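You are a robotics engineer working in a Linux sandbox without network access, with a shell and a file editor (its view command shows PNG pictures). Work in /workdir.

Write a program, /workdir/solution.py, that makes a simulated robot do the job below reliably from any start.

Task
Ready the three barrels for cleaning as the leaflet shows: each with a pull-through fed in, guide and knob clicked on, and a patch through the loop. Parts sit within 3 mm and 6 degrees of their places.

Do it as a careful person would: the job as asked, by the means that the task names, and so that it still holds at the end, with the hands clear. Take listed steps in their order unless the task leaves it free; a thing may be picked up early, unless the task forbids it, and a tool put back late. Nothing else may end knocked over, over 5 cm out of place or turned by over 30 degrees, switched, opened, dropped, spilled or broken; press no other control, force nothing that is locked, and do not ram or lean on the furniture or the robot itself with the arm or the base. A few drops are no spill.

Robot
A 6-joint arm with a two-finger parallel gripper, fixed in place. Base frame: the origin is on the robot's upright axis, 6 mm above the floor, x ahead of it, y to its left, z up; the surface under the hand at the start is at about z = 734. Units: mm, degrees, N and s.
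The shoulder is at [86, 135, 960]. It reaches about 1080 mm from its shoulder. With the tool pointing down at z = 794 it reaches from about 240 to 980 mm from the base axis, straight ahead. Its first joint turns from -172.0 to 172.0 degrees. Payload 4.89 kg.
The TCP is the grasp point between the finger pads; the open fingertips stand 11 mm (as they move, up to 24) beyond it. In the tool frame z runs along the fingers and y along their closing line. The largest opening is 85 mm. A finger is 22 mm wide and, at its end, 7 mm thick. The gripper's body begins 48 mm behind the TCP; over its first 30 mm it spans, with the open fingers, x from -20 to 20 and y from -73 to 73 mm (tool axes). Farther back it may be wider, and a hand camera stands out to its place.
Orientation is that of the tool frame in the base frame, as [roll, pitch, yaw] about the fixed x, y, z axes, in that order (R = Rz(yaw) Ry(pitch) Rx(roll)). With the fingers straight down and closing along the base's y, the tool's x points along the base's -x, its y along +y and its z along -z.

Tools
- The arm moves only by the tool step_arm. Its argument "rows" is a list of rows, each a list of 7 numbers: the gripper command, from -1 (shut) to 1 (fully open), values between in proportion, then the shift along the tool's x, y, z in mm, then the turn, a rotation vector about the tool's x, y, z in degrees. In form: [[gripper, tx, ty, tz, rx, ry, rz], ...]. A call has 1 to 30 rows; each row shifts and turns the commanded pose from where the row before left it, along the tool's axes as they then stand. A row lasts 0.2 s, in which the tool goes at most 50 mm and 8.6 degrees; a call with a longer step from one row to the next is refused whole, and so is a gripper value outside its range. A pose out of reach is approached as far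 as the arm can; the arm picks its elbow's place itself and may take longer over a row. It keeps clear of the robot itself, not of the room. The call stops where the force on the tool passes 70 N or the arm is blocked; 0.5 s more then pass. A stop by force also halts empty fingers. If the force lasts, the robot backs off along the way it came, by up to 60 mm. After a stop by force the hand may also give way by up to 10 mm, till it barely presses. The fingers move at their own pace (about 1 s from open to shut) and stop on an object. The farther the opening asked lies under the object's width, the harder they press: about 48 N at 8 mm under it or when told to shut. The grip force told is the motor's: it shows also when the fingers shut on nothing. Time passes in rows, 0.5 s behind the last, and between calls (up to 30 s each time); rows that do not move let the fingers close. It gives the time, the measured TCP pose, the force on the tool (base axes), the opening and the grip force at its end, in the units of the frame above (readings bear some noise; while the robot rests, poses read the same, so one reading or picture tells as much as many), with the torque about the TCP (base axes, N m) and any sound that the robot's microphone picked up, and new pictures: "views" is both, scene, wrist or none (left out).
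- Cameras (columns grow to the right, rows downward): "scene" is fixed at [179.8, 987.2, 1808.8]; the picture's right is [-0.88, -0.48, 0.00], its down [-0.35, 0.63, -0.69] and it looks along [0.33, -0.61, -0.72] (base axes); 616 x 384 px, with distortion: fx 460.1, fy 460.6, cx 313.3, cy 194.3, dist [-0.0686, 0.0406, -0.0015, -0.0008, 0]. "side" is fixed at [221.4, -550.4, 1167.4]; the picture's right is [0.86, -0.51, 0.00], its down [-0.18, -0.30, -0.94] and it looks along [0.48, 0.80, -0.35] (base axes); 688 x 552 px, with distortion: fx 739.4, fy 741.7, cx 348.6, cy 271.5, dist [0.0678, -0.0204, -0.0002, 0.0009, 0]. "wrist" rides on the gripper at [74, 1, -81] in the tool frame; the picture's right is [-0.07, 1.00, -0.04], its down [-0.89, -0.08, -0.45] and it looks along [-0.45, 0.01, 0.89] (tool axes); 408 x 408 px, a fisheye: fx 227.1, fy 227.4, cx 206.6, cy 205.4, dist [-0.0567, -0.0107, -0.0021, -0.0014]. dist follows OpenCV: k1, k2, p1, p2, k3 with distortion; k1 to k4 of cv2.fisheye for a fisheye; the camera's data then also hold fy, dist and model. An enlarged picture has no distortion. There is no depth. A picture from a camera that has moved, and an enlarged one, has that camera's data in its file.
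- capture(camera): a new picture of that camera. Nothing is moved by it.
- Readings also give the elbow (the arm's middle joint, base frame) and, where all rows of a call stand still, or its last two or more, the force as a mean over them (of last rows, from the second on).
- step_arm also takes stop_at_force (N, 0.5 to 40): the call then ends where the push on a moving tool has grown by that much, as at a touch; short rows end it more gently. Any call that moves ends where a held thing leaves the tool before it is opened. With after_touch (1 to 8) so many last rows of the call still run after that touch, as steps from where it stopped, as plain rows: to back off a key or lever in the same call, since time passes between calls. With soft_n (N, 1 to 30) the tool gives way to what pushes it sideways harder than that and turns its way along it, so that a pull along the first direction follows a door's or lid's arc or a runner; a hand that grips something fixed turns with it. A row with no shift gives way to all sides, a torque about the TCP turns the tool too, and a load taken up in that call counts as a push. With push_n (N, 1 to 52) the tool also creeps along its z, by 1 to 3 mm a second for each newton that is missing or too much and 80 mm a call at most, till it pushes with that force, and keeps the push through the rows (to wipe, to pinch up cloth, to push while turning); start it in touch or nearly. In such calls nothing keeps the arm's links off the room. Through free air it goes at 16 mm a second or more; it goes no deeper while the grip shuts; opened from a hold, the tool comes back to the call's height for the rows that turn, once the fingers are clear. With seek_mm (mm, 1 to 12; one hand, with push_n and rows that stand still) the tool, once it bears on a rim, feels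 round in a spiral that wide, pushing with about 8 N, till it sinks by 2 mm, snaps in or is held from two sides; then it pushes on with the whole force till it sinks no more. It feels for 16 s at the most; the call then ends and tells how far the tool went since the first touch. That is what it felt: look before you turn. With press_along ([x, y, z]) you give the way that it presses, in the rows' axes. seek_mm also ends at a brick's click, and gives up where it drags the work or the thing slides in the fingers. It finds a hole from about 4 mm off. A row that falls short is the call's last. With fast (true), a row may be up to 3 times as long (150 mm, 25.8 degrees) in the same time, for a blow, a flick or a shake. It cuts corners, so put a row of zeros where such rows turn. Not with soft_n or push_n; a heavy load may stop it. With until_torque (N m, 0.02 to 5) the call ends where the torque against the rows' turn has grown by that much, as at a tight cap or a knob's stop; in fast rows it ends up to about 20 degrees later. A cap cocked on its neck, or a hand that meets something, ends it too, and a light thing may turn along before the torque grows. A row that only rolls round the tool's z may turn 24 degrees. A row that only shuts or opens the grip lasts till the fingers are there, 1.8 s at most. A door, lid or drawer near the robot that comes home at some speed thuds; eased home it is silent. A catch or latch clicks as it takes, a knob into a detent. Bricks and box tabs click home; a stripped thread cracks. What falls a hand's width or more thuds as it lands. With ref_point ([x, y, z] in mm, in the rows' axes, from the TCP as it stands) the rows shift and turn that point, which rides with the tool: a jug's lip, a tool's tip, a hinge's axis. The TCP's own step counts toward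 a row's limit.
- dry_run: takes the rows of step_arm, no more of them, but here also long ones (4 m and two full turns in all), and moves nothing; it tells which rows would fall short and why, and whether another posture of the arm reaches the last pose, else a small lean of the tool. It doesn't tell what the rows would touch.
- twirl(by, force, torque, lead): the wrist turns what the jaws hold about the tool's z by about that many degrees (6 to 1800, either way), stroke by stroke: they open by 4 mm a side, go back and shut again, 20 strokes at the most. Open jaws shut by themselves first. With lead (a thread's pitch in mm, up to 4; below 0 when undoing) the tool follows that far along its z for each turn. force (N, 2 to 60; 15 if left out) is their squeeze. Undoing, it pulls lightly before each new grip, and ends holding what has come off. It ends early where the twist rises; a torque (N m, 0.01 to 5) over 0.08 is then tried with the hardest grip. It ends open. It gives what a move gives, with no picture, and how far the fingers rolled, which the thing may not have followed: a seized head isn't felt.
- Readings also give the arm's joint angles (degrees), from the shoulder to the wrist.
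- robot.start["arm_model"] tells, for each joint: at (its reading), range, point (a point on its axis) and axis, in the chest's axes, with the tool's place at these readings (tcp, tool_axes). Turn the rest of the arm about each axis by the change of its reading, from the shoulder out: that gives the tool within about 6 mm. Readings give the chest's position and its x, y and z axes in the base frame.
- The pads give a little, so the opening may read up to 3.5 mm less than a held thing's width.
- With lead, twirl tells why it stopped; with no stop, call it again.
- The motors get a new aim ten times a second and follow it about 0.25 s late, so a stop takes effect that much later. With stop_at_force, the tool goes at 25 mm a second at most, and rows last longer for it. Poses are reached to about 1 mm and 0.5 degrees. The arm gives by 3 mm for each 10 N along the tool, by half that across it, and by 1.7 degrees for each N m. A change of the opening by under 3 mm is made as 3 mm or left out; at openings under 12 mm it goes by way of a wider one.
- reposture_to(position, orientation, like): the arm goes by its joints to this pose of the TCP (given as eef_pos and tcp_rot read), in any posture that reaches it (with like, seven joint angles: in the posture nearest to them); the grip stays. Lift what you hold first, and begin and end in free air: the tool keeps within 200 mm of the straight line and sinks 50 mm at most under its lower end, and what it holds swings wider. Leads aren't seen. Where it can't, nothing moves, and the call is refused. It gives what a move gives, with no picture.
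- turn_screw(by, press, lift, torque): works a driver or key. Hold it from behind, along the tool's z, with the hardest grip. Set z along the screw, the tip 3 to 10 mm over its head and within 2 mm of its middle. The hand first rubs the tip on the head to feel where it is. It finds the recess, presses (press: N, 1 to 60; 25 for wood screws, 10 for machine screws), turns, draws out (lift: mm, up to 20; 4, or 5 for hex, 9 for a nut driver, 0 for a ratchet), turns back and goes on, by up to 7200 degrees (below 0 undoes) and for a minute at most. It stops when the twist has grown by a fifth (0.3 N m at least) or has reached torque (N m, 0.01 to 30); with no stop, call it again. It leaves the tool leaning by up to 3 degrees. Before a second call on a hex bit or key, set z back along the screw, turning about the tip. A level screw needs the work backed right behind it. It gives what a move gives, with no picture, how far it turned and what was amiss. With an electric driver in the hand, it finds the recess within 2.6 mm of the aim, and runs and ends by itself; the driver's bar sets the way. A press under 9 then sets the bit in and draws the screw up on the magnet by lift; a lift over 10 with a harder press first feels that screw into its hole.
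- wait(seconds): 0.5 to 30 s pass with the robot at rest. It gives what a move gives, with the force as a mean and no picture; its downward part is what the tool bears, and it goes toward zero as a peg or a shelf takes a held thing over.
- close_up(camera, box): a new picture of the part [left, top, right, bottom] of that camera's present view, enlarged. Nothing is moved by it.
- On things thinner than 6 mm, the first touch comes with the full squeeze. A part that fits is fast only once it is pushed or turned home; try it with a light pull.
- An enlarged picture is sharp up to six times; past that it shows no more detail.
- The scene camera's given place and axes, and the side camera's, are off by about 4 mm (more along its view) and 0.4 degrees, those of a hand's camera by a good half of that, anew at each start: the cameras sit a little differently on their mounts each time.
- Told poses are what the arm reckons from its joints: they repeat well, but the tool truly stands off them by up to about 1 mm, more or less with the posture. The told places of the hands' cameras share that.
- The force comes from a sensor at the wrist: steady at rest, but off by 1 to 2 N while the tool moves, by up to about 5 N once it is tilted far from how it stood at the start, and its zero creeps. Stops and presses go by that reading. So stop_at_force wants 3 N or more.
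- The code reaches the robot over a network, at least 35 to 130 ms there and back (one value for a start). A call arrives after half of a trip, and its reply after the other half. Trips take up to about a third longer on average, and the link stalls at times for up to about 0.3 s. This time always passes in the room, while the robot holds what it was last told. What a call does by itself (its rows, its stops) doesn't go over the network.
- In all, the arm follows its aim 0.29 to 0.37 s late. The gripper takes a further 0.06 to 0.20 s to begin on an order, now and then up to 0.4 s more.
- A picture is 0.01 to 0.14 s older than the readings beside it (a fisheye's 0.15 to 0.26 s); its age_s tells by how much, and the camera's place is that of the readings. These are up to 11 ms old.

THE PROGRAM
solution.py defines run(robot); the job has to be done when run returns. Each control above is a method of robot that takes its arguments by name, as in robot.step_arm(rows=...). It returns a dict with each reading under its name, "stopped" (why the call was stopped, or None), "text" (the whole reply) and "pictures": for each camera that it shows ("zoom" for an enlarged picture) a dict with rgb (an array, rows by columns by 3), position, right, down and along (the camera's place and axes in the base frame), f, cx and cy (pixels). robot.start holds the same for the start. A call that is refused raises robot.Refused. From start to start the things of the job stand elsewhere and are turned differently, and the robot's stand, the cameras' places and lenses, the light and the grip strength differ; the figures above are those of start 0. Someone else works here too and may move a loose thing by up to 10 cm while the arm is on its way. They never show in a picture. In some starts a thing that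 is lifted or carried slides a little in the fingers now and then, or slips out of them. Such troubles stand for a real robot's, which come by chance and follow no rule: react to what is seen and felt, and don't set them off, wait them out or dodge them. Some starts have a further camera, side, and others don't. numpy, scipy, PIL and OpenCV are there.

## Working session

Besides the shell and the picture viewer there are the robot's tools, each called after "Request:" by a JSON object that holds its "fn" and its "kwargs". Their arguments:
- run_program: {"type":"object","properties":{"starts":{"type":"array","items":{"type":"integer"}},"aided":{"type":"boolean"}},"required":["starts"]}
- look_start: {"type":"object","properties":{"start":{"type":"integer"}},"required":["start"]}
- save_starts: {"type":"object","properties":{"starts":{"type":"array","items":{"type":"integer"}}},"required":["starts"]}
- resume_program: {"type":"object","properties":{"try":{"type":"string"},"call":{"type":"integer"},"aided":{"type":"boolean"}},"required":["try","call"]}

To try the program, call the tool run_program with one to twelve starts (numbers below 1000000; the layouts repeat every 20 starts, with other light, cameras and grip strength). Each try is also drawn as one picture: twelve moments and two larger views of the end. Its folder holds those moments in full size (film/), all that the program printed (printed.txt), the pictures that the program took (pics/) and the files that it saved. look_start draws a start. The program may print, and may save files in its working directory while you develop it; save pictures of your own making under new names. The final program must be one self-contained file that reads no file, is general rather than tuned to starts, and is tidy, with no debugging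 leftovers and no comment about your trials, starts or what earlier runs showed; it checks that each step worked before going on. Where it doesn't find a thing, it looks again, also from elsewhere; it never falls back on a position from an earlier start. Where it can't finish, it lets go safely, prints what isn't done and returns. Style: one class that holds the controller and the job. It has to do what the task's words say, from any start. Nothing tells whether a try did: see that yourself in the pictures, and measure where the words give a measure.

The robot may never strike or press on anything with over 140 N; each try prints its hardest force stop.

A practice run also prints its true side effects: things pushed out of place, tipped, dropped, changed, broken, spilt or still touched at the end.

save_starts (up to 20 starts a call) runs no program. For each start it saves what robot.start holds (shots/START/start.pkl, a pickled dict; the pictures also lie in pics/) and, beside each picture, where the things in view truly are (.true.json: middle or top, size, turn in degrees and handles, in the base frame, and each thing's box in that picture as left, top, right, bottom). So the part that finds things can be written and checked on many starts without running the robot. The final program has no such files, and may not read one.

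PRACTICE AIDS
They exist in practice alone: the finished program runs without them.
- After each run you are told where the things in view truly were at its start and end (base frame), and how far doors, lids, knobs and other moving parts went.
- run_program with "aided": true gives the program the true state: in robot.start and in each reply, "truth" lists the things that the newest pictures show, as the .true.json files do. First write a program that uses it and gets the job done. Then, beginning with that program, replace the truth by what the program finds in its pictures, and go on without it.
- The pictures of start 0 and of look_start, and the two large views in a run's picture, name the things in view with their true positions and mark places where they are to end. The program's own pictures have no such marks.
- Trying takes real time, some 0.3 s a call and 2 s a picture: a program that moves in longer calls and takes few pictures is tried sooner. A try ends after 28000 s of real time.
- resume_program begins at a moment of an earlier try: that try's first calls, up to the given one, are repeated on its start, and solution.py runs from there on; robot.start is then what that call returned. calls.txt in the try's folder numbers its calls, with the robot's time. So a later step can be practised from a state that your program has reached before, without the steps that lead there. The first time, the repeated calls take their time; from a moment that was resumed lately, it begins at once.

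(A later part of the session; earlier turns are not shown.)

```bash
cd /workdir && cat src/d_arm.py && sed -n 1,420p src/e_job.py
```

```text
# ---------------------------------------------------------------- the arm and its grasps

SHOULDER = np.array([60, 0, 960])
DOWN = np.diag([1.0, -1, -1])


def arm_state(tool):
    """How far the arm is stretched at that tool pose, and the angles of its first and last joint."""
    wrist = tool[:3, 3] - 242 * tool[:3, 2] - SHOULDER
    swivel = heading_of(wrist) - np.degrees(np.arcsin(134 / max(norm(wrist[:2]), 134)))
    bend = unit(np.cross(heading(swivel + 90), tool[:3, 2]))
    forearm = wrist + 100 * bend
    roll = np.degrees(np.arctan2(np.cross(bend, tool[:3, 0]) @ tool[:3, 2], bend @ tool[:3, 0]))
    return Record(stretch=np.hypot(forearm @ heading(swivel), forearm[2]), swivel=swivel, roll=roll)


def reachable(tool):
    state = arm_state(tool)
    return 250 < state.stretch < 803 and abs(state.roll) < 167


def within_reach(tool, pivot):
    """The pose, leant towards the robot and twisted about the pivot as little as it takes to reach it."""
    across = unit(np.cross(pivot - SHOULDER, Z))
    for lean in range(0, 50, 3):
        for twist in (0, 16, -16):
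            candidate = swung(swung(tool, Z * twist, pivot), across * lean, pivot)
            if reachable(candidate):
                return candidate
    raise Mishap('a place is out of reach')


def workable(tool):
    """Whether the arm reaches the pose, and can come and go there."""
    return all(reachable(shifted(tool, by)) for by in (0 * Z, 70 * Z, 20 * tool[:3, 0], -20 * tool[:3, 0]))


def about_axis(axis, tool):
    """A tool pose given in the frame axis, rolled about that frame's x as little as it takes to reach it."""
    for degrees in sorted(range(-44, 45, 4), key=abs):
        if workable(rolled(axis, degrees) @ tool):
            return rolled(axis, degrees) @ tool
    raise Mishap('a place on the stand is out of reach')


def lean_and_yaw(tool):
    lean = unit(np.cross(tool[:3, 2], Z)) * angle(-Z, tool[:3, 2])
    return lean, heading_of(turn(-lean) @ tool[:3, 0])


def path(start, goal, step):
    """Poses along the straight way to the goal, turning the way round that the wrist allows."""
    (lean, yaw), (end_lean, end_yaw) = lean_and_yaw(start), lean_and_yaw(goal)
    before, after = arm_state(start), arm_state(goal)
    by_joints = after.swivel - after.roll - before.swivel + before.roll
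    sweep = by_joints + (end_yaw - yaw - by_joints + 180) % 360 - 180
    way = goal[:3, 3] - start[:3, 3]
    count = int(max(norm(way) / step, (abs(sweep) + norm(end_lean - lean)) / 8)) + 1
    return [pose(start[:3, 3] + t * way, turn(lean + t * (end_lean - lean)) @ turn(Z * (yaw + t * sweep)) @ DOWN)
            for t in np.arange(1, count + 1) / count]


def rolled(frame, degrees):
    return frame @ pose(axes=turn(X * degrees))


def tilt_of(tools):
    return np.degrees(np.arccos(np.clip(-tools[..., 2, 2], -1, 1)))


def points_of(part):
    return apply(frame_of(part), part.shape.edges[:, :3])


def centred(in_hand, grip):
    """A part's pose in the tool's frame once the pads have closed on the point grip of its axis."""
    axis, point = in_hand[:3, 0], apply(in_hand, X * grip)
    return shifted(swung(in_hand, np.degrees(np.cross(axis, unit(axis * (1, 0, 1)))), point), -Y * point[1])


ROLLS = np.array([rolled(np.eye(4), degrees) for degrees in range(0, 360, 4)])
PITCHES = (0, 10, -10, 20, -20, 35, -35, 45, -45, 55, -55, 80, -80, 90, -90)


# ---------------------------------------------------------------- the job

# For each part, in the leaflet's order: where along its axis it is gripped, its width there, the opening that holds
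# it, its place in its lane, and the likely errors (shift, swing) of a rough pose from the search.
BORE = pose((0, 0, 44.7), turn(Y * -0.5))
PARTS = {
    'barrel': Record(grip=25, sides=(0,), width=14, squeeze=0, place=BORE @ pose((-17.1, 0, 0)),
                     doubt=((5, 1.5, 2), (1.5, 0.5, 1.5))),
    'guide': Record(grip=1, sides=(0, 180), width=22.5, squeeze=0, place=BORE @ pose((86.3, 0, 0)), doubt=(2.5, (0, 1, 8))),
    'pull-through': Record(grip=-35, sides=(180,), width=3, squeeze=0, place=BORE @ pose((-9.5, 0, -1)),
                           doubt=((5, 1, 1.5), (20, 0.2, 0.6))),
    'knob': Record(grip=0, sides=(0,), width=22.5, squeeze=0, place=BORE @ pose((-150, 0, -1)), doubt=(2.5, (0, 1, 8))),
    'patch': Record(grip=17, sides=(0, 180), width=9, squeeze=5.5, place=pose((CUP_X, 0, 45.3), UPRIGHT), doubt=(3, (0, 2, 2))),
}
ROUGH_TABLE = 734
WORK_LOW, WORK_HIGH = (400, -330), (1060, 760)
GOOD_MATCH, FAIR_MATCH = 0.52, 0.42
NUDGES = 0.9 * np.array([(0, 0), (0, 1), (0, -1), (1, 0), (-1, 0), (0, 2), (0, -2)])
ROD, ROD_OPENING = 'pull-through', 15
FINGER_ROOM = 8.6


class Mishap(Exception):
    """A step went wrong; a new attempt may mend it."""


class Failure(Exception):
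    """A step cannot be done."""


class Job:
    def __init__(self, robot):
        self.robot = robot
        self.read(robot.start)
        self.opening = 85
        self.lens = robot.start['pictures']['wrist']
        self.mount = inv(self.tool) @ camera_of(self.lens)
        self.stand = None
        self.white = np.zeros(3)
        self.loose = []
        self.placed = {}
        self.done = set()
        self.clearing = None
        self.held = None
        self.snapped = False

    # ------------------------------------------------------------ what is known

    @property
    def scale(self):
        return self.stand.scale

    @property
    def table(self):
        return self.stand.pose[2, 3] if self.stand else ROUGH_TABLE

    def on_stand(self, *point):
        return apply(frame_of(self.stand), point)

    def carried(self, tool):
        return changed(self.held, pose=tool @ self.held.in_hand)

    def things(self):
        return ([self.stand] if self.stand else []) + self.loose + list(self.placed.values())

    def goal(self, kind, lane):
        """A part's place. What lines up with a bore follows the barrel, which has some play in the stand."""
        def nominal(name):
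            place = PARTS[name].place
            return self.stand.pose @ pose((place[:3, 3] + Y * lane) * self.scale, place[:3, :3])

        if kind in ('barrel', 'patch'):
            return nominal(kind)
        return self.placed['barrel', lane].pose @ inv(nominal('barrel')) @ nominal(kind)

    def bore(self, lane, x):
        """The frame on the axis of a lane's barrel, at the stand's x."""
        return self.placed['barrel', lane].pose @ pose(X * (x - PARTS['barrel'].place[0, 3]) * self.scale)

    def error_of(self, kind, lane):
        """A placed part's pose in the frame of its goal."""
        return inv(self.goal(kind, lane)) @ self.placed[kind, lane].pose

    # ------------------------------------------------------------ moving

    def read(self, reply):
        self.tool = pose(reply['eef_pos'], Rotation.from_euler('xyz', reply['tcp_rot'], degrees=True).as_matrix())
        self.width = reply['grip_width']
        self.force = np.array(reply.get('mean force', reply['force']))

    def move(self, *goals, step=40, rest=0, touch=None):
        """Through the goals, from the measured pose. Tells whether a touch of that many newtons ended it early."""
        poses = [self.tool]
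        for goal in goals:
            poses += path(poses[-1], goal, step)
        poses += poses[-1:] * rest
        steps = [inv(before) @ after for before, after in zip(poses, poses[1:])]
        rows = np.array([[self.opening / 42.5 - 1, *by[:3, 3], *turn_vector(by[:3, :3])] for by in steps]).tolist()
        for first in range(0, len(rows), 30):
            reply = self.robot.step_arm(rows=rows[first:first + 30], **({'stop_at_force': touch} if touch else {}))
            self.read(reply)
            self.snapped |= any(sound in reply['text'] for sound in ('snap', 'click'))
            if reply['stopped']:
                if touch and 'force' in reply['stopped']:
                    return True
                raise Mishap(reply['stopped'])
        return False

    def settle(self, goal):
        """To the goal, making up for what the joints' friction leaves undone."""
        for _ in range(3):
            self.move(goal, step=15, rest=1)
            if norm(self.tool[:3, 3] - goal[:3, 3]) < 0.5:
                break

    def set_fingers(self, opening):
        self.opening = opening
        self.move(rest=3)

    def press(self, way, force):
        """Creep along the way till the hand bears with that force."""
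        self.move(rest=3)
        free = self.force
        for _ in range(14):
            missing = force - (free - self.force) @ way
            if missing < 0.6:
                return
            self.move(shifted(self.tool, way * np.clip(0.4 * missing, 0.6, 1)), rest=3)
        raise Mishap('the fingers found nothing to bear on')

    def lifted(self, tool):
        """The pose, raised so far that the hand and what it holds pass over everything."""
        moving = [hand(tool, self.opening)] + ([self.carried(tool)] if self.held else [])
        lowest = min(points_of(part)[:, 2].min() for part in moving)
        highest = max([points_of(other)[:, 2].max() for other in self.things()] + [self.table + 65])
        return shifted(tool, Z * max(highest + 14 - lowest, 0))

    def travel(self, goal, opening=None):
        """Up, across, and to the goal or to the lowest safe place over it."""
        up = self.lifted(self.tool)
        if up[2, 3] > self.tool[2, 3] + 3:
            self.move(up, step=25)
        if opening is not None:
            self.opening = opening
        self.move(self.lifted(goal), rest=2 if self.held or abs(self.width - self.opening) < 3 else 5)

    def descend(self, tool):
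        """Bring the open fingers to a pose along their own line, with care."""
        if self.move(tool @ pose(-Z * 40), tool, step=8, touch=8):
            self.move(tool @ pose(-Z * 45), step=15)
            raise Mishap('the fingers met something on their way')
        self.settle(tool)

    # ------------------------------------------------------------ seeing

    def look(self, points, margin):
        """An enlarged picture of the points and about that many millimetres around them."""
        lens, local = self.lens, apply(inv(self.tool @ self.mount), np.reshape(points, (-1, 3)))
        off_axis = np.arccos(unit(local)[:, 2:])
        radius = lens['f'] * off_axis * np.polyval([*lens['dist'][::-1], 1], off_axis ** 2)
        pixels = (lens['cx'], lens['cy']) + radius * unit(local[:, :2])
        half = np.ptp(pixels, axis=0).max() / 2 + lens['f'] * np.arctan(margin / norm(local, axis=1).mean())
        half, middle = int(np.clip(half, 30, 125)), (pixels.min(0) + pixels.max(0)) / 2
        column, row = np.clip(middle, half, np.array(lens['rgb'].shape[1::-1]) - half).astype(int).tolist()
        reply = self.robot.close_up(camera='wrist', box=[column - half, row - half, column + half, row + half])
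        blockers = [hand(self.tool, self.width), *self.things()] + ([self.carried(self.tool)] if self.held else [])
        return view_of(reply['pictures']['zoom'], self.tool @ self.mount, blockers)

    def look_along(self, part):
        """Enlarged pictures of those stretches of a part that are before the camera."""
        low, high = part.shape.low[0], part.shape.high[0]
        count = int((high - low) / 110) + 1
        centres = apply(frame_of(part), np.outer(low + (np.arange(count) + 0.5) * (high - low) / count, X))
        return [self.look(centre, (high - low) / count / 2 + 15) for centre in centres
                if angle(apply(inv(self.tool @ self.mount), centre), Z) < 44]

    def face(self, point, azimuth, tilt, distance):
        """Bring the camera to look at a point from that side, tilted so far from overhead."""
        axes = turn(Z * azimuth) @ DOWN
        eye = point + distance * turn(Z * azimuth) @ turn(Y * tilt) @ Z
        self.travel(within_reach(pose(eye - axes @ self.mount[:3, 3], axes), point), None if self.held else 85)

    def overview(self, x, y):
        point = np.array([x, y, self.table])
        self.face(point, 180, 7, 420)
        return self.look(point, 190)

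    def survey(self, attempt):
        """Pictures of the whole work area, each attempt from other places."""
        shift = (0, 50, -50)[attempt % 3]
        across = np.array([-120, 100, 320, 540]) + shift
        return [self.overview(x, y) for x, row in ((620 + shift, across), (850 + shift, across[::-1])) for y in row]

    def find_stand(self):
        for attempt in range(3):
            views = self.survey(attempt)
            for rough in search('stand', views, self.white, WORK_LOW, WORK_HIGH, self.table, 1, 3):
                rough.pose = shifted(rough.pose, -Z * PLATE_TOP)
                stand = best_fit([changed(way, scale=scale) for way in either_way(rough) for scale in (0.93, 1.03)],
                                 showing(views, rough), 6, (0, 0, 3), 0.04)
                if stand.match > GOOD_MATCH:
                    self.stand = stand
                    return views
        raise Mishap('the stand is not to be seen')

    def calibrate(self):
        """Measure how the camera sits on the hand, the stand's place and scale, and the colour of the light."""
        views, yaw = [], heading_of(self.stand.pose[:3, 0])
        inward = yaw + 90 * np.sign((SHOULDER - self.stand.pose[:3, 3]) @ self.stand.pose[:3, 1])
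        for x, azimuth in ((95, yaw), (-20, inward), (95, yaw + 180)):
            self.face(self.on_stand(x, 0, 25), azimuth, 20, 210)
            views.append(self.look(self.on_stand(x, 0, 25), 85))

        def stand_at(by):
            return changed(self.stand, pose=self.stand.pose @ pose(by[:3], turn(Z * by[3])), scale=self.scale + by[4])

        def mount_at(by):
            return pose(self.mount[:3, 3] + (by[5], by[6], 0), self.mount[:3, :3] @ turn(by[7:10]))

        by, match = fit(lambda by: [(stand_at(by), view)
                                    for view in wobbled(views, by[10:], inv(self.mount) @ mount_at(by))],
                        [3, 3, 4, 0.7, 0.012, 3, 3, 0.3, 0.3, 0.3, *[0.04] * 6])
        self.stand, self.mount = stand_at(by), mount_at(by)
        self.set_fingers(30)
        view = changed(self.look(apply(self.tool, (11, 0, 6)), 33), blockers=[])
        marks = fitted(pads(self.tool, self.width), [view], (0.2, 0.3, 4), 0)
        if min(match, marks.match) < GOOD_MATCH:
            raise Mishap('the camera could not be calibrated')
        depth = (inv(self.tool) @ marks.pose)[2, 3]
        self.mount, self.stand.pose = shifted(self.mount, -Z * depth), shifted(self.stand.pose, Z * depth)
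        view = self.look(self.on_stand(POCKET_X, 0, 36), 75)
        rims = [self.on_stand(POCKET_X + x, lane + y, 36) for lane in LANES for x in range(-18, 19, 3) for y in (-13, 13)]
        grey = np.median(sample(view.tone, project(view, [rims]))[0], axis=0)
        self.white = grey - grey.mean()

    def accounted_for(self, point, sight):
        """Whether a line of sight meets a known part, or what stands on the stand's plate."""
        heights = np.arange(0, 80, 2)
        line = point + np.outer(self.table + heights - point[2], sight)
        return min(clearance(self.things()[1:], line).min(), clearance([self.stand], line[heights > 17]).min()) < 3

    def take_stock(self, kind, views, low=WORK_LOW, high=WORK_HIGH):
        """Add the parts of that kind which the views show to the loose ones, till all three are known."""
        found = []
        missing = len(LANES) - sum(other.kind == kind for other in self.things())
        for rough in search(kind, views, self.white, low, high, self.table, self.scale, 10, self.accounted_for):
            if sum(part.match > 0.7 for part in found) >= missing:
                break
            ways = either_way(rough) if kind in ('barrel', 'pull-through', 'knob') else [rough]
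            part = best_fit(ways, showing(views, rough), *PARTS[kind].doubt)
            twins = {other.name: other.match for other in found if norm((other.pose - part.pose)[:2, 3]) < 14}
            if part.match > max([GOOD_MATCH, *twins.values()]):
                found = [other for other in found if other.name not in twins] + [part]
        self.loose += sorted(found, key=lambda part: -part.match * part.score ** 0.5)[:missing]

    def inspect(self, part):
        """The part as measured from two sides, or None if it is not there."""
        middle = part.pose[:3, 3]
        if part.kind in ('guide', 'knob'):
            ways, tilt, azimuths = either_way(part), 34, heading_of(part.pose[:3, 0]) + np.array([0, 180])
        else:
            ways, tilt, azimuths = [part], 26, heading_of(SHOULDER - middle) + np.array([-50, 50])
        views = []
        for azimuth in sorted(azimuths, key=lambda azimuth: angle(heading(azimuth), self.tool[:3, 0])):
            self.face(middle, azimuth, tilt, 230)
            views += self.look_along(part)
        part = best_fit(ways, views, 2.5, PARTS[part.kind].doubt[1])
        return changed(part, views=views) if part.match > GOOD_MATCH else None

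    def find(self, kind):
        """A loose part of that kind, freshly measured. What is not where it was is looked for nearby, then all over."""
        surveys = 0
        for _ in range(10):
            known = [part for part in self.loose if part.kind == kind]
            if known:
                expected = min(known, key=lambda part: norm(part.pose[:3, 3] - SHOULDER))
                self.loose = [part for part in self.loose if part is not expected]
                part = self.inspect(expected)
                if part:
                    return part
                near = expected.pose[:2, 3]
                self.take_stock(kind, [self.overview(*near)], near - 250, near + 250)
            elif surveys < 3:
                self.take_stock(kind, self.survey(surveys))
                surveys += 1
        raise Failure(f'no {kind} is to be seen')

    def move_stand(self, stand):
        for part in self.placed.values():
            part.pose = stand.pose @ inv(self.stand.pose) @ part.pose
        self.stand = stand

    def follow_stand(self, lane, x):
        """Measure the stand and a lane's barrel anew from where the hand is. Tells whether the stand was there."""
        view = self.look(self.on_stand(x, lane / 2, 30), 70)
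        guesses = [changed(self.stand, pose=self.stand.pose @ pose(X * drag)) for drag in (0, -8, 8)]
        stand = best_fit(guesses, [view], (2, 1.5, 0), (0, 0, 0.4))
        if stand.match < FAIR_MATCH:
            return False
        self.move_stand(stand)
        if ('barrel', lane) in self.placed:
            barrel = changed(self.placed['barrel', lane], pose=self.goal('barrel', lane))
            barrel = fitted(barrel, [view], (0.4, 0.4, 0), (0, 0, 0.15), wobble=0)
            if barrel.match > GOOD_MATCH:
                self.placed['barrel', lane] = barrel
        return True

    def find_stand_again(self):
        middle = self.stand.pose[:2, 3]
        views = [self.overview(*self.on_stand(x, 0, 0)[:2]) for x in (-130, 130)]
        guesses = [self.stand]
        for rough in search('stand', views, self.white, middle - 330, middle + 330, self.table, self.scale, 3):
            guesses += [changed(self.stand, pose=shifted(way.pose, -Z * PLATE_TOP)) for way in either_way(rough)
                        if way.pose[:3, 0] @ self.stand.pose[:3, 0] > 0]
        views = [changed(view, blockers=view.blockers[:1]) for view in views]
        self.move_stand(best_fit(guesses, views, (7, 7, 0), (0, 0, 3)))

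    def check_lane(self, lane, x, axes, opening=None):
        """Look at a lane from just over its point x, with the tool's axes as they will stand there."""
        for _ in range(3):
            point = self.on_stand(x, lane, 35)
            self.travel(within_reach(pose(point - axes @ (45, 0, 95), axes), point), opening)
            if self.follow_stand(lane, x):
                return
            self.find_stand_again()
        raise Mishap('the stand is not to be seen')

    def see_rod(self, lane, low, high, offsets, rolls=(0,)):
        """Measure a lane's pull-through by its stretch from low to high. Tells whether that was to be seen."""
        rod, along = self.placed[ROD, lane], self.error_of(ROD, lane)[0, 3]
        piece = cropped(rod, (rod.shape.edges[:, 0] > low) & (rod.shape.edges[:, 0] < high))
        guesses = [changed(piece, pose=rolled(self.goal(ROD, lane) @ pose(X * (along + offset)), roll))
                   for offset in offsets for roll in rolls]
        view = self.look(np.vstack([points_of(guess) for guess in guesses]), 8)
        seen = best_fit(guesses, [view], (1.5, 0.7, 0.2), (12 * (len(rolls) > 1), 0, 0), 0, 0.02)
        if seen.match > 0.45:
            rod.pose = seen.pose
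        return seen.match > 0.45

    def see_tip(self, lane):
        return self.see_rod(lane, TIP_X - 1, NECK_X + 20, np.arange(-3, 13, 3))

    def see_neck(self, lane):
        """How much of the dark rod shows between the muzzle and its brass tip."""
        rod, muzzle = self.placed[ROD, lane], self.bore(lane, MUZZLE_X)
        lengths = np.arange(-2, 30, 0.1)
        line = apply(muzzle, np.outer(-lengths, X) - Z)
        view = self.look(line, 8)
        across = unit(np.cross(muzzle[:3, 0], view.camera[:3, 3] - line[0]))
        tone = sample(view.tone, project(view, [line + by * across for by in (-1, -0.5, 0, 0.5, 1)])) - self.white
        brass = np.median(tone[..., 0] - tone[..., 2], axis=0)
        neck = lengths[np.cumsum(np.clip(brass - 0.42, -0.2, 0.2)).argmin()]
        DEV.neck = view, apply(muzzle, (-neck, 0, -1)), brass
        rod.pose = muzzle @ pose((-neck - NECK_X * self.scale, 0, -1.2))
        return neck

    def see_loop(self, lane):
        return self.see_rod(lane, LOOP_X - 1, np.inf, (-3, 1, 5), range(-75, 90, 30))

    def see_held(self, in_hand, shift, swing):
        """Where the held part is seen in the tool's frame, and whether that looks other than the given pose.

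        Only its side towards the camera shows, and the pads leave it free in their own plane only.
        """
        part = changed(self.held, pose=self.tool @ in_hand)
        part = cropped(part, apply(inv(self.tool), points_of(part))[:, 0] > -18)
        view = self.look(points_of(part), 14)
        grip = apply(in_hand, X * PARTS[part.kind].grip * self.scale)

        def slid(by):
            return changed(part, pose=self.tool @ rolled(shifted(swung(in_hand, by[3:6], grip), by[:3]), by[6]))

        by, match = fit(lambda by: [(slid(by), view)], [shift, 0.4, shift, 0.7, swing, 0.7, 4 * (part.kind == 'barrel')])
        if match < 0.4:
            raise Mishap(f'the {part.kind} is not in the fingers')
        return inv(self.tool) @ slid(by).pose, outline_shift(part, slid(by), view) > 3.5

    def check_held(self):
        """Follow any slide of the held part since it was last seen."""
        seen, slid = self.see_held(self.held.in_hand, 2.5, 4)
        if slid:
            self.held.in_hand, self.held.slid = seen, True

    # ------------------------------------------------------------ handling

    def room(self, tool, opening):
        """How much room the hand has at that pose; below zero if it can't get there and away."""
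        return clearance(self.things(), points_of(hand(tool, opening)), 10).min() if workable(tool) else -1

    def tool_for(self, kind, goal, in_hand, room=0):
        """The most upright tool pose that brings a part, held so, to its goal; round parts may roll."""
        tools = goal @ (ROLLS[:1] if kind == 'barrel' else ROLLS) @ inv(in_hand)
        cost = tilt_of(tools) - tools[:, :3, 0] @ self.tool[:3, 0]
        for tool in tools[np.argsort(cost)]:
            if tilt_of(tool) < 60 and self.room(tool, PARTS[kind].width + 10) >= room:
                return tool
        return None

    def plan_grasp(self, part, goal):
        """The tool pose, as upright as reach and neighbours allow, to take the part and put it at its goal."""
        spec, lowest = PARTS[part.kind], points_of(part)[:, 2].min()
        floor = self.table + (11 if lowest > self.table + 5 else 1)
        options = []
        for side in spec.sides:
            for pitch in PITCHES:
                grasps = ROLLS @ pose(X * spec.grip * self.scale, turn(Y * pitch) @ turn(Z * side) @ DOWN)
                tools, placing = part.pose @ grasps, tilt_of(goal @ grasps)
                costs = tilt_of(tools) + (placing if part.kind == 'barrel' else placing.min())
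                options += zip(costs - tools[:, :3, 0] @ self.tool[:3, 0], tools)
        options = sorted((option for option in options if tilt_of(option[1]) < 60), key=lambda option: option[0])
        best = None
        for cost, tool in options:
            if best and cost > best[0]:
                break
            tool = tool @ pose(Z * (6 - fingertip(spec.width)))
            depth = min(points_of(hand(tool, spec.width + gap))[:, 2].min() for gap in (0, 12))
            back = max(floor - depth, 0) / -tool[2, 2]
            tool = tool @ pose(-Z * back)
```

```bash
cd /workdir && sed -n 420,760p src/e_job.py
```

```text
            tool = tool @ pose(-Z * back)
            along = abs(tool[:3, 2] @ part.pose[:3, 0])
            if (6 - back) * np.sqrt(max(1 - along ** 2, 0)) + 11 * along < 0.5:
                continue
            room = self.room(tool, spec.width + 12)
            cost += 4 * back + 4 * max(6 - room, 0)
            if room > 0.5 and not (best and cost > best[0]):
                if self.tool_for(part.kind, goal, inv(tool) @ part.pose, 1) is not None:
                    best = cost, tool
        if best is None:
            raise Mishap(f'the {part.kind} lies where it cannot be gripped')
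        return best[1]

    def pick(self, part, goal):
        """Take the part, with a last look from just over it, and lift it."""
        spec = PARTS[part.kind]
        try:
            tool = self.plan_grasp(part, goal)
            grasp = inv(part.pose) @ tool
            self.travel(tool @ pose(-Z * 65), spec.width + 12)
            views = self.look_along(part)
            if fitted(part, views, 1, (2, 0.5, 0.5)).match < GOOD_MATCH - 0.1:
                raise Mishap(f'the {part.kind} has moved')
            part = fitted(part, views + part.views, 0.7, (part.kind == 'barrel', 0.3, 0.5))
            self.descend(part.pose @ grasp)
            self.set_fingers(spec.squeeze)
            if not -3.5 < self.width - spec.width * self.scale < 2 or self.width < spec.squeeze + 0.8:
                raise Mishap(f'the fingers missed the {part.kind}')
        except Mishap:
            self.loose.append(part)
            raise
        self.held = changed(part, in_hand=centred(inv(self.tool) @ part.pose, spec.grip * self.scale), slid=False)
        if part.kind == 'patch':
            self.held.shape = SQUASHED_PATCH
        self.held.in_hand, _ = self.see_held(self.held.in_hand, 0.4, 0.25)
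        self.move(shifted(self.tool, Z * 25), step=8)

    def release(self):
        """Open the fingers a little, and draw them off the part."""
        part, self.held = self.carried(self.tool), None
        self.set_fingers(PARTS[part.kind].width + 10)
        self.move(self.tool @ pose(-Z * 30), step=15)
        return part

    def aim(self, goal):
        """The tool pose that brings the held part to the goal."""
        tool = self.tool_for(self.held.kind, goal, self.held.in_hand)
        if tool is None:
            raise Mishap(f'the {self.held.kind} cannot be put in place as it is held')
        return tool

    def lower(self, goal, over):
        """Lower the held part to its goal, feeling about where it lands too high. Tells whether it got there."""
        self.travel(self.aim(goal))
        self.check_held()
        self.move(shifted(self.aim(goal), Z * (over + 4)), step=8, rest=2, touch=6)
        self.check_held()
        for nudge in NUDGES:
            tool = shifted(self.aim(goal), self.stand.pose[:3, :2] @ nudge)
            self.settle(shifted(tool, Z * over))
            if not self.move(shifted(tool, Z * 2), step=3, touch=6):
                self.move(shifted(self.tool, Z * (tool[2, 3] - self.tool[2, 3])), step=1, rest=2, touch=6)
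            self.check_held()
            if self.carried(self.tool).pose[2, 3] < goal[2, 3] + 3:
                return True
            self.move(shifted(self.tool, Z * (tool[2, 3] + over - self.tool[2, 3])), step=8)
        return False

    def set_down(self, place):
        """Leave the held part at a place off the stand, lowering it till it bears."""
        tool = self.aim(place)
        self.travel(tool)
        if not self.move(shifted(tool, Z * 8), step=8, touch=6):
            self.move(shifted(tool, -Z * 8), step=2, touch=5)
        self.loose.append(self.release())

    def line_up(self, goal, offset):
        """Bring the held part to stand so far along its axis from the goal, and give the tool pose for the goal."""
        way = goal[:3, 0] * offset
        self.travel(shifted(self.aim(goal), way))
        self.check_held()
        if self.move(shifted(self.aim(goal), way + 4 * unit(way)), step=8, rest=2, touch=6):
            raise Mishap(f'the {self.held.kind} met something on the way down')
        self.check_held()
        tool = self.aim(goal)
        self.settle(shifted(tool, way))
        return tool

    # ------------------------------------------------------------ the leaflet's steps

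    def seat_barrel(self, lane):
        self.check_lane(lane, POCKET_X, self.aim(self.goal('barrel', lane))[:3, :3])
        if not self.lower(self.goal('barrel', lane), 18):
            raise Mishap('the barrel does not go into its pocket')

    def click_guide(self, lane):
        self.snapped = False
        for force, beyond in ((6, 1.5), (12, 3), (20, 4)):
            self.check_lane(lane, 80, self.aim(self.goal('guide', lane))[:3, :3])
            goal = self.goal('guide', lane)
            tool, inward = self.line_up(goal, 15), -goal[:3, 0]
            self.move(shifted(tool, inward * beyond), step=1.5, rest=2, touch=force)
            if self.snapped or self.move(shifted(tool, -inward * 18), step=2, touch=4):
                return self.move(tool, step=1.5)
        raise Mishap('the guide does not click on')

    def first_stroke(self, lane):
        """Where a pull-through is when it has gone in so far that the fingers come to the guide."""
        return self.bore(lane, FUNNEL_X - PARTS[ROD].grip) @ pose(X * 15)

    def start_rod(self, lane):
        self.check_lane(lane, 90, self.aim(self.first_stroke(lane))[:3, :3])
        tool = self.line_up(self.first_stroke(lane), (PARTS[ROD].grip - TIP_X) * self.scale - 11)
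        if self.held.slid:
            raise Mishap('the pull-through has slid in the fingers')
        start = self.tool
        if self.move(tool, step=5, touch=3.5) and norm((self.tool - tool)[:3, 3]) > 25:
            self.move(start, step=10)
            raise Mishap('the pull-through does not go into the bore')
        self.follow_stand(lane, 75)

    def feed_rod(self, lane):
        """Work the pull-through in, stroke by stroke, taking it as it sags and bringing it onto the bore's axis."""
        rod, funnel = self.placed[ROD, lane], pose((15, 0, 16), turn(Z * 180) @ DOWN)
        for stroke in range(8):
            if self.error_of(ROD, lane)[0, 3] < 8:
                break
            if stroke == 0:
                self.check_lane(lane, 90, about_axis(self.bore(lane, FUNNEL_X), funnel)[:3, :3], ROD_OPENING)
            front, breech = about_axis(self.bore(lane, FUNNEL_X), funnel), self.bore(lane, BREECH_X)
            inside = -apply(inv(breech) @ frame_of(rod), X * TIP_X)[0] / self.scale
            sag = np.degrees(2.3 / max(inside, 40)) * (inside < 150)
            length = min(self.error_of(ROD, lane)[0, 3], 56 * self.scale)
            back = breech @ pose(-Z * 1.2, turn(Y * sag)) @ pose(X * length) @ inv(breech) @ front
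            (self.settle if stroke else self.descend)(back)
            self.grip_rod(lane)
            start = self.tool
            self.move(front, step=5, touch=3.5)
            pushed = shifted(rod.pose, breech[:3, 0] * (breech[:3, 0] @ (self.tool - start)[:3, 3]))
            self.set_fingers(ROD_OPENING)
            steady = self.follow_stand(lane, 75)
            rod.pose = pushed
            if not steady:
                self.find_rod(lane)
        self.centre_loop(lane, 0)

    def grip_rod(self, lane):
        self.set_fingers(0)
        if self.width < 1.2:
            self.set_fingers(ROD_OPENING)
            self.find_rod(lane)

    def find_rod(self, lane):
        """See how far in a pull-through is that was not where it should be, and have the step begin anew."""
        self.check_lane(lane, 90, self.tool[:3, :3])
        views = [self.overview(*self.on_stand(x, lane, 0)[:2]) for x in (210, 10)]
        guesses = [changed(self.placed[ROD, lane], pose=self.goal(ROD, lane) @ pose(X * x)) for x in range(-20, 200, 8)]
        self.placed[ROD, lane] = best_fit(guesses, views, (3, 1, 2), (20, 1, 0.5))
        if self.placed[ROD, lane].match < 0.45:
            self.give_up_place(ROD, lane)
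        raise Mishap('the pull-through was not where it should be')

    def centre_loop(self, lane, offset):
        """Take the pull-through by its crimp, and shift and roll it till its loop lies open over the cup."""
        crimp = pose((LOOP_X * self.scale - 11, 0, 18), DOWN)
        self.check_lane(lane, CUP_X - 10, about_axis(self.goal(ROD, lane), crimp)[:3, :3], ROD_OPENING)
        goal = self.goal(ROD, lane)
        towards_robot = 38 * np.sign((goal[:3, 3] - SHOULDER) @ goal[:3, 1])
        for attempt in range(8):
            if not self.see_loop(lane):
                self.find_rod(lane)
            error = self.error_of(ROD, lane)
            roll = (turn_vector(error[:3, :3])[0] + 90) % 180 - 90
            if abs(error[0, 3] - offset) < 1.3 and abs(roll) < 35:
                return
            upright = inv(goal) @ about_axis(goal, crimp)
            leans = (0, 0) if abs(roll) < 35 else (towards_robot, 0) if roll * towards_robot > 0 else (0, towards_robot)
            here, there = (rolled(goal @ pose(X * x), lean) @ upright for x, lean in zip((error[0, 3], offset), leans))
            if attempt == 0:
                self.descend(goal @ pose(X * error[0, 3]) @ upright)
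            self.settle(here)
            self.grip_rod(lane)
            self.settle(there)
            self.set_fingers(ROD_OPENING)
            self.placed[ROD, lane].pose = goal @ pose(X * offset)
            self.move(goal @ pose(X * offset) @ upright, rest=2)
        raise Mishap('the loop does not stay over the cup')

    def hang_knob(self, lane):
        """Push the knob over the tip. The pull-through gives way to that, so the knob is canted to draw it out again."""
        self.check_lane(lane, MUZZLE_X, self.aim(self.goal('knob', lane))[:3, :3])
        if not self.see_tip(lane):
            raise Mishap('no tip shows at the muzzle')
        goal = self.goal('knob', lane) @ pose((0, self.error_of(ROD, lane)[1, 3], -0.6))
        grip = inv(goal) @ self.line_up(goal, -19)
        self.snapped = False
        for cant in (7.5, 9, 10):
            self.move(goal @ pose(X * 10 * self.scale) @ grip, step=1.5, rest=2, touch=4)
            canted = swung(grip, -Y * cant * (not self.snapped), X * 9)
            self.move(*(goal @ pose(X * x) @ canted for x in (9 * self.scale, -2)), step=1.5, rest=3)
            if self.see_neck(lane) > FINGER_ROOM:
                return
        self.move(goal @ pose(X * -19) @ grip, step=5)
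        self.see_tip(lane)
        raise Mishap('the tip does not go into the knob')

    def see_knob(self, lane):
        """Measure a hanging knob, and give how deep the tip sits in it."""
        knob = changed(self.placed['knob', lane], pose=self.placed[ROD, lane].pose @ pose(X * (TIP_X - 4) * self.scale))
        knob = fitted(knob, [self.look(points_of(knob), 12)], (2, 0.5, 0.5), (0, 4, 2))
        if knob.match < FAIR_MATCH:
            self.give_up_place('knob', lane)
        self.placed['knob', lane] = knob
        return (inv(self.placed[ROD, lane].pose) @ knob.pose)[0, 3] / self.scale + KNOB_HALF - TIP_X

    def click_knob(self, lane):
        """Pinch the knob home: one fingertip bears on the rod behind its tip, the other is behind the knob."""
        side = np.sign((SHOULDER - self.stand.pose[:3, 3]) @ self.stand.pose[:3, 1])
        axes = turn(Y * -5) @ turn(Z * 90 * side) @ DOWN
        for force in (3, 3, 4.5, 4.5, 6, None):
            over = about_axis(self.goal('knob', lane), pose(Z * 24, axes))
            self.check_lane(lane, MUZZLE_X - 10, over[:3, :3], 55)
            neck, depth = self.see_neck(lane), self.see_knob(lane)
            if self.snapped or (force is None and depth > KNOB_DEPTH - 0.7):
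                return self.centre_loop(lane, 0)
            if neck < FINGER_ROOM:
                self.centre_loop(lane, -2)
            elif force:
                gap = min((neck - 7) / 2, 1.5)
                opening = (NECK_X - TIP_X - depth + 2 * KNOB_HALF) * self.scale + gap + 2
                edge = pose((NECK_X * self.scale + gap, 0, 1.5), axes) @ pose((0, -side * opening / 2, -fingertip(opening)))
                tool = about_axis(self.placed[ROD, lane].pose, edge)
                self.set_fingers(opening)
                self.descend(tool @ pose(-Z * 3))
                self.press(tool[:3, 2], force)
                self.set_fingers(2 * KNOB_HALF * self.scale + 1.5)
                self.move(self.tool @ pose(-Z * 1.5))
                self.set_fingers(self.width + 4)
                self.move(self.tool @ pose(-Z * 30), step=8)
        raise Mishap('the knob does not click on')

    def insert_patch(self, lane):
        self.check_lane(lane, CUP_X - 20, self.aim(self.goal('patch', lane))[:3, :3])
        if not self.lower(self.goal('patch', lane), 36):
            raise Mishap('the patch does not go through the loop into the cup')

    def give_up_place(self, kind, lane):
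        self.loose.append(self.placed.pop((kind, lane)))
        self.done.discard((kind, lane))
        raise Mishap(f'the {kind} is not at its place')

    def confirm(self, kind, lane):
        """See from two sides that a part sits at its place."""
        part = self.inspect(changed(self.placed[kind, lane], pose=self.goal(kind, lane)))
        if part:
            self.placed[kind, lane] = part
        error = self.error_of(kind, lane)
        if not part or norm(error[:3, 3]) > 3 or angle(error[:3, 0], X) > 6:
            self.give_up_place(kind, lane)

    # ------------------------------------------------------------ the whole

    def clear_feed_line(self, lane):
        """Move any patch that stands in a pull-through's way to where a barrel has lain."""
        for patch in [part for part in self.loose if part.kind == 'patch']:
            x, y, _ = apply(inv(frame_of(self.stand)), patch.pose[:3, 3])
            if 160 < x < 440 and abs(y - lane) < (38 if x < 215 else 20):
                self.loose = [part for part in self.loose if part is not patch]
                patch = self.inspect(patch)
                if patch:
                    spots = apply(self.clearing, np.outer((0, -30, 30), X))
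                    spot = spots[clearance(self.things(), spots, 20).argmax()]
                    place = pose((*spot[:2], self.table + 34 * self.scale), UPRIGHT)
                    self.pick(patch, place)
                    self.set_down(place)

    def recover(self):
        """After a mishap, put a held part back where it came from, or note that it has fallen."""
        if self.held:
            self.move(rest=3)
            if self.width < PARTS[self.held.kind].squeeze + 0.8:
                fallen, self.held = self.carried(self.tool), None
                self.loose.append(changed(fallen, pose=shifted(fallen.pose, Z * (self.table + 20 - fallen.pose[2, 3]))))
            else:
                self.set_down(self.held.pose)
        elif self.width > self.opening + 0.8:
            self.set_fingers(self.width + 10)

    def install(self, kind, lane):
        """Fetch a part, put it in its lane and finish it there, with new attempts where that fails."""
        put, finish = {'barrel': (self.seat_barrel, None), 'guide': (self.click_guide, None),
                       ROD: (self.start_rod, self.feed_rod), 'knob': (self.hang_knob, self.click_knob),
                       'patch': (self.insert_patch, None)}[kind]
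        for _ in range(6):
            try:
                self.recover()
                if (kind, lane) not in self.placed:
                    if kind == ROD:
                        self.clear_feed_line(lane)
                    if kind == 'knob' and self.error_of(ROD, lane)[0, 3] > 2:
                        self.feed_rod(lane)
                    self.pick(self.find(kind), self.first_stroke(lane) if kind == ROD else self.goal(kind, lane))
                    if self.clearing is None:
                        self.clearing = self.held.pose @ pose(-X * 20)
                    put(lane)
                    self.placed[kind, lane] = self.release()
                finish(lane) if finish else self.confirm(kind, lane)
                return self.done.add((kind, lane))
            except (Mishap, self.robot.Refused) as mishap:
                self.report(mishap)
            except Failure as failure:
                return self.report(failure)

    def report(self, mishap):
        print(f'Mishap: {mishap}.')

    def run(self):
        views = self.find_stand()
        told = self.mount
        self.calibrate()
        views = [changed(view, camera=view.camera @ inv(told) @ self.mount) for view in views]
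        for kind in PARTS:
            self.take_stock(kind, views)
        self.assemble()

    def assemble(self):
        lanes = sorted(LANES, key=lambda lane: -norm(self.on_stand(0, lane, 0) - SHOULDER))
        for kind in PARTS:
            for lane in lanes:
                if (kind, lane) not in self.done:
                    self.install(kind, lane)
            lanes = [lane for lane in lanes if (kind, lane) in self.done]
        self.recover()
        self.overview(*self.stand.pose[:2, 3])


def run(robot):
    Job(robot).run()
```

```bash
cd /workdir && cat dev.py && cat mk.sh ed.py x.py off.py mont.py && ls runs | tail -30
```

```text
# ================================================================ development harness
import pickle, time, traceback, os
np.set_printoptions(precision=1, suppress=True, linewidth=200)
NAMES={'stand':'cleaning stand','barrel':'pistol barrel','pull-through':'pull-through','guide':'bore guide','knob':'pull knob','patch':'rolled patch'}
LOG=open('log.txt','w'); MOV=open('moves.txt','w'); DEV=Record(calls=0,pics=0,truth=None,n=0,clock=0,fits=[])
def log(*a):
    print('%3d %4.0f'%(DEV.calls,DEV.clock),*a,file=LOG,flush=True)
class Spy:
    def __init__(s,r): s.r=r; s.start=r.start; s.Refused=r.Refused
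    def __getattr__(s,n):
        def f(**k):
            o=getattr(s.r,n)(**k); DEV.calls+=1; DEV.clock=o.get('clock',DEV.clock); DEV.last=o
            if o.get('truth'): DEV.truth=o['truth']
            if n=='close_up': DEV.pics+=1
            if 'joint angles' in o:
                T=pose(o['eef_pos'],Rotation.from_euler('xyz',o['tcp_rot'],degrees=True).as_matrix()); a=arm_state(T); j=o['joint angles']
                if abs(a.roll-j[-1])>3 or abs(a.swivel-j[0])>3: log('   IK?',j,a)
            if 'eef_pos' in o: print(DEV.calls,o['eef_pos'],o['tcp_rot'],'F',o.get('mean force',o['force']),'M',o['moment'],'w',o['grip_width'],len(k.get('rows',[])),k.get('stop_at_force',''),file=MOV,flush=True)
            if o.get('stopped'): log('   STOP',o['stopped'][:60],'of',len(k.get('rows',[])),o['force'])
            for l in o['text'].split('\n'):
                if 'heard' in l or 'short' in l: log('   ',l[:150],o['force'])
            return o
        return f
_view_of=view_of
def view_of(picture,camera,blockers):
    v=_view_of(picture,camera,blockers); v.rgb=picture['rgb']; return v
_fit=fit
def fit(sightings,spread):
    q,m=_fit(sightings,spread); DEV.fits.append((m,sightings(q))); return q,m
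def sheet(name,pairs):
    ims=[]
    for part,v in pairs:
        im=v.rgb.copy(); p,t=visible_edges(part,v)
        for u in np.rint(project(v,apply(frame_of(part),p))).astype(int): im[u[1],u[0]]=(255,0,255)
        ims.append(cv2.resize(im,(408,408)))
    DEV.n+=1; f='d%03d_%s'%(DEV.n,name)
    if ims: cv2.imwrite(f+'.png',np.hstack(ims)[...,::-1])
    lite=lambda t:(t.kind,t.pose,t.scale)
    pickle.dump([(lite(p),dict(rgb=cv2.imencode('.png',v.rgb)[1],f=v.f,cx=v.centre[0],cy=v.centre[1]),v.camera,[lite(b)+(2*b.shape.solids[0].frame[1,3]-7.5,) for b in v.blockers if b.name is not p.name]) for p,v in pairs],open(f+'.pkl','wb'))
    return f
def err(p):
    T=[t for t in DEV.truth or [] if t['name']==NAMES[p.kind]]
    if not T: return ''
    c=apply(frame_of(p),{'barrel':(0,0,-5),'pull-through':(18,0,0),'stand':(0,0,24.5)}.get(p.kind,(0,0,0)))
    return 'err %s'%min((c-t['centre'] for t in T),key=norm)
def short(P): return '%s %s'%(P[:3,3],turn_vector(P[:3,:3]))
class Dev(Job):
    def find_stand(s):
        r=super().find_stand(); log('stand',short(s.stand.pose),'%.3f %.2f'%(s.stand.scale,s.stand.match)); return r
    def calibrate(s):
        DEV.fits=[]; m=s.mount
        try: super().calibrate()
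        finally: log('calib',short(s.stand.pose),'%.3f'%s.scale,['%.2f'%f[0] for f in DEV.fits],short(inv(m)@s.mount),err(s.stand),sheet('cal',sum((f[1] for f in DEV.fits),[])))
    def take_stock(s,kind,*a,**k):
        super().take_stock(kind,*a,**k); log('stock',kind,*['%s %.2f'%(p.pose[:3,3],p.match) for p in s.loose if p.kind==kind])
    def inspect(s,part,*a,**k):
        DEV.fits=[]; r=super().inspect(part,*a,**k); m,pr=max(DEV.fits,key=lambda f:f[0]); p=pr[0][0] if pr else part
        log('inspect',part.kind,p.pose[:3,3],['%.2f'%f[0] for f in DEV.fits],'by',short(inv(part.pose)@p.pose),err(p),sheet('ins',pr)); return r
    def follow_stand(s,lane,x):
        DEV.fits=[]; P=s.stand.pose; r=super().follow_stand(lane,x)
        log(' lane',r,*['%.2f'%f[0] for f in DEV.fits],short(inv(P)@s.stand.pose),*(['barrel',(inv(s.goal('barrel',lane))@s.placed['barrel',lane].pose)[:2,3]] if ('barrel',lane) in s.placed else []),sheet('lane',sum((f[1] for f in DEV.fits[-2:]),[]))); return r
    def see_rod(s,lane,low,*a):
        DEV.fits=[]; r=super().see_rod(lane,low,*a); m,pr=max(DEV.fits,key=lambda f:f[0]); E=s.error_of(ROD,lane)
        log(' tip' if low<0 else ' loop',r,'%.2f'%m,E[:3,3],'roll %.0f'%turn_vector(E[:3,:3])[0],err(s.placed[ROD,lane]),'knob %s'%(inv(s.goal('knob',lane))@s.carried(s.tool).pose)[:3,3] if s.held else '',sheet('rod',pr)); return r
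    def see_neck(s,lane):
        r=super().see_neck(lane); v,p,b=DEV.neck; im=v.rgb.copy(); cv2.drawMarker(im,tuple(np.rint(project(v,p)).astype(int).tolist()),(255,0,255),0,9); DEV.n+=1; f='d%03d_neck'%DEV.n; cv2.imwrite(f+'.png',im[...,::-1])
        log(' neck %.1f'%r,err(s.placed[ROD,lane]),'knob %s'%(inv(s.goal('knob',lane))@s.carried(s.tool).pose)[:3,3] if s.held else '',(b[::20]*10).round().astype(int),f); return r
    def see_knob(s,lane):
        r=super().see_knob(lane); log(' knob depth %.1f'%r,'%.2f'%s.placed['knob',lane].match,short(s.error_of('knob',lane))); return r
    def report(s,m): log('MISHAP',m); print(DEV.calls,m)
    def confirm(s,kind,lane):
        super().confirm(kind,lane); log('AT',kind,lane,short(s.error_of(kind,lane)))
    def see_held(s,in_hand,*a):
        DEV.fits=[]; r=in_hand; sl=None
        try: r,sl=super().see_held(in_hand,*a); return r,sl
        finally: log(' held',*['%.2f'%f[0] for f in DEV.fits],'SLID' if sl and a[0]>1 else '','w',s.width,(r-in_hand)[:3,3],turn_vector(r[:3,:3]@in_hand[:3,:3].T),err(s.carried(s.tool)),sheet('held',DEV.fits[0][1]))
    def plan_grasp(s,part,goal):
        t=time.process_time(); r=super().plan_grasp(part,goal); log(' grasp',(inv(r)@part.pose)[:3,3],'tilt %.0f roll %.0f stretch %.0f room %.1f  %.1fs'%(tilt_of(r),arm_state(r).roll,arm_state(r).stretch,s.room(r,PARTS[part.kind].width+12),time.process_time()-t)); return r
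    def install(s,kind,lane):
        log('=====',kind,lane)
        lite=lambda t:(t.kind,t.pose,t.scale)
        pickle.dump(dict(mount=s.mount,white=s.white,opening=s.opening,lens=s.lens,stand=lite(s.stand),loose=[lite(p) for p in s.loose],placed={k:lite(p) for k,p in s.placed.items()},done=s.done,clearing=s.clearing),open('state%d.pkl'%DEV.calls,'wb'))
        return super().install(kind,lane)
def resumed(robot,path):
    S=pickle.load(open('/workdir/runs/'+path,'rb')); r=Spy(robot); r.start=dict(r.start); r.start['pictures']={'wrist':S['lens']}
    if 'eef_pos' not in r.start: r.start.update({k:v for k,v in r.wait(seconds=0.5).items() if k!='pictures'})
    s=Dev(r); s.mount,s.white,s.opening=S['mount'],S['white'],S['opening']
    s.stand=thing(*S['stand']); s.loose=[changed(thing(*p),match=.8) for p in S['loose']]; s.placed={k:thing(*p) for k,p in S['placed'].items()}
    s.done=S.get('done',set(s.placed)); s.clearing=S.get('clearing')
    return s
def truth(s,*kinds):
    s.robot.capture(camera='scene')
    return [np.array([*t['centre'],t['turn'] if 'turn' in t else 0]) for k in kinds for t in DEV.truth if t['name']==NAMES[k]]
def main(robot): Dev(Spy(robot)).run()
def run(robot):
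    t=time.time()
    try: main(robot)
    except Exception as e: log(traceback.format_exc()); print('EXC',repr(e))
    print('calls',DEV.calls,'pics',DEV.pics,'real %.0f cpu %.0f'%(time.time()-t,time.process_time()))
#!/bin/bash
cd /workdir; if [ "$1" = clean ]; then cat src/[a-e]_*.py > solution.py; else cat src/[a-e]_*.py dev.py "$@" > solution.py; fi; python3 -m py_compile solution.py && wc -l solution.py
class Ed:
    def __init__(s,f): s.f='/workdir/'+f; s.s=open(s.f).read()
    def __enter__(s): return s
    def __exit__(s,t,*a):
        if t is None: open(s.f,'w').write(s.s)
    def rep(s,a,b):
        assert s.s.count(a)==1,(s.s.count(a),a)
        s.s=s.s.replace(a,b)
    def between(s,a,b,new):
        i=s.s.index(a); j=s.s.index(b,i) if b else len(s.s); s.s=s.s[:i]+new+s.s[j:]
def main(robot): resumed(robot,'032_start26/state213.pkl').assemble()
import pickle, json, time, glob, sys, os
from PIL import Image
for f in sorted(glob.glob('/workdir/src/[a-e]_*.py')): exec(compile(open(f).read(),f,'exec'))
np.set_printoptions(precision=2, suppress=True, linewidth=200)
def L(f): return pickle.load(open(f,'rb'))
def V(f,corr=np.eye(4),w=None):
    z=L(f); tool=pose(z['p'],z['R'])
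    v=view_of(z,camera_of(z)@corr,[] if w is None else [hand(tool,w)]); v.rgb=z['rgb']; v.tool=tool; return v
def draw(pairs,k=2,label=None):
    ims={}
    for part,v in pairs:
        key=id(v.tone)
        if key not in ims: ims[key]=cv2.resize(v.rgb if hasattr(v,'rgb') else np.clip(np.exp(v.tone)-50,0,255).astype(np.uint8),None,fx=k,fy=k,interpolation=cv2.INTER_CUBIC)
        if part is None: continue
        p,t=visible_edges(part,v)
        for u in project(v,apply(frame_of(part),p)): cv2.circle(ims[key],tuple(int(x) for x in np.rint(((u+.5)*k-.5)*16)),16,(255,0,255),-1,cv2.LINE_AA,4)
    out=list(ims.values())
    if label: cv2.putText(out[0],label,(3,16),0,0.55,(255,0,0),2)
    return out
def show(ims,cols=2,size=None):
    size=size or ims[0].shape[1]
    ims=[cv2.resize(i,(size,round(i.shape[0]*size/i.shape[1])),interpolation=cv2.INTER_AREA) for i in ims]
    h=max(i.shape[0] for i in ims); ims=[np.pad(i,((0,h-i.shape[0]),(0,0),(0,0))) for i in ims]
    while len(ims)%cols: ims.append(ims[0]*0)
    Image.fromarray(np.vstack([np.hstack(ims[i:i+cols]) for i in range(0,len(ims),cols)])).save('/workdir/v/m.png')
STARTS=[0,2,3,5,6,8,10,11,14,15,16,19]
import sys,glob,numpy as np,cv2,os
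from PIL import Image
def mont(files,out,cols=4,size=408):
    t=[]
    for f in files:
        im=np.array(Image.open(f).convert('RGB')); h,w=im.shape[:2]; k=size/max(h,w)
        im=cv2.resize(im,(round(w*k),round(h*k)),interpolation=cv2.INTER_AREA if k<1 else cv2.INTER_CUBIC); 
        cv2.putText(im,os.path.basename(f)[:-4],(3,14),0,0.5,(255,255,0),1); t.append(im)
    H=max(i.shape[0] for i in t)
    t=[np.pad(i,((0,H-i.shape[0]),(0,size-i.shape[1]),(0,0))) for i in t]
    while len(t)%cols: t.append(np.zeros_like(t[0]))
    Image.fromarray(np.vstack([np.hstack(t[i:i+cols]) for i in range(0,len(t),cols)])).save(out)
if __name__=='__main__':
    mont(sys.argv[3:],'/workdir/v/m.png',int(sys.argv[1]),int(sys.argv[2]))
017_start9
018_start3
019_start3
020_start108
020_start26
020_start3
021_start26
022_start3
023_start3
024_start3
025_start3
026_start3
027_start3
028_start3
029_start3
030_start3
031_start3
032_start26
033_start26
034_start26
035_start40
035_start41
035_start42
035_start43
035_start44
035_start45
035_start46
035_start47
035_start48
035_start49
```

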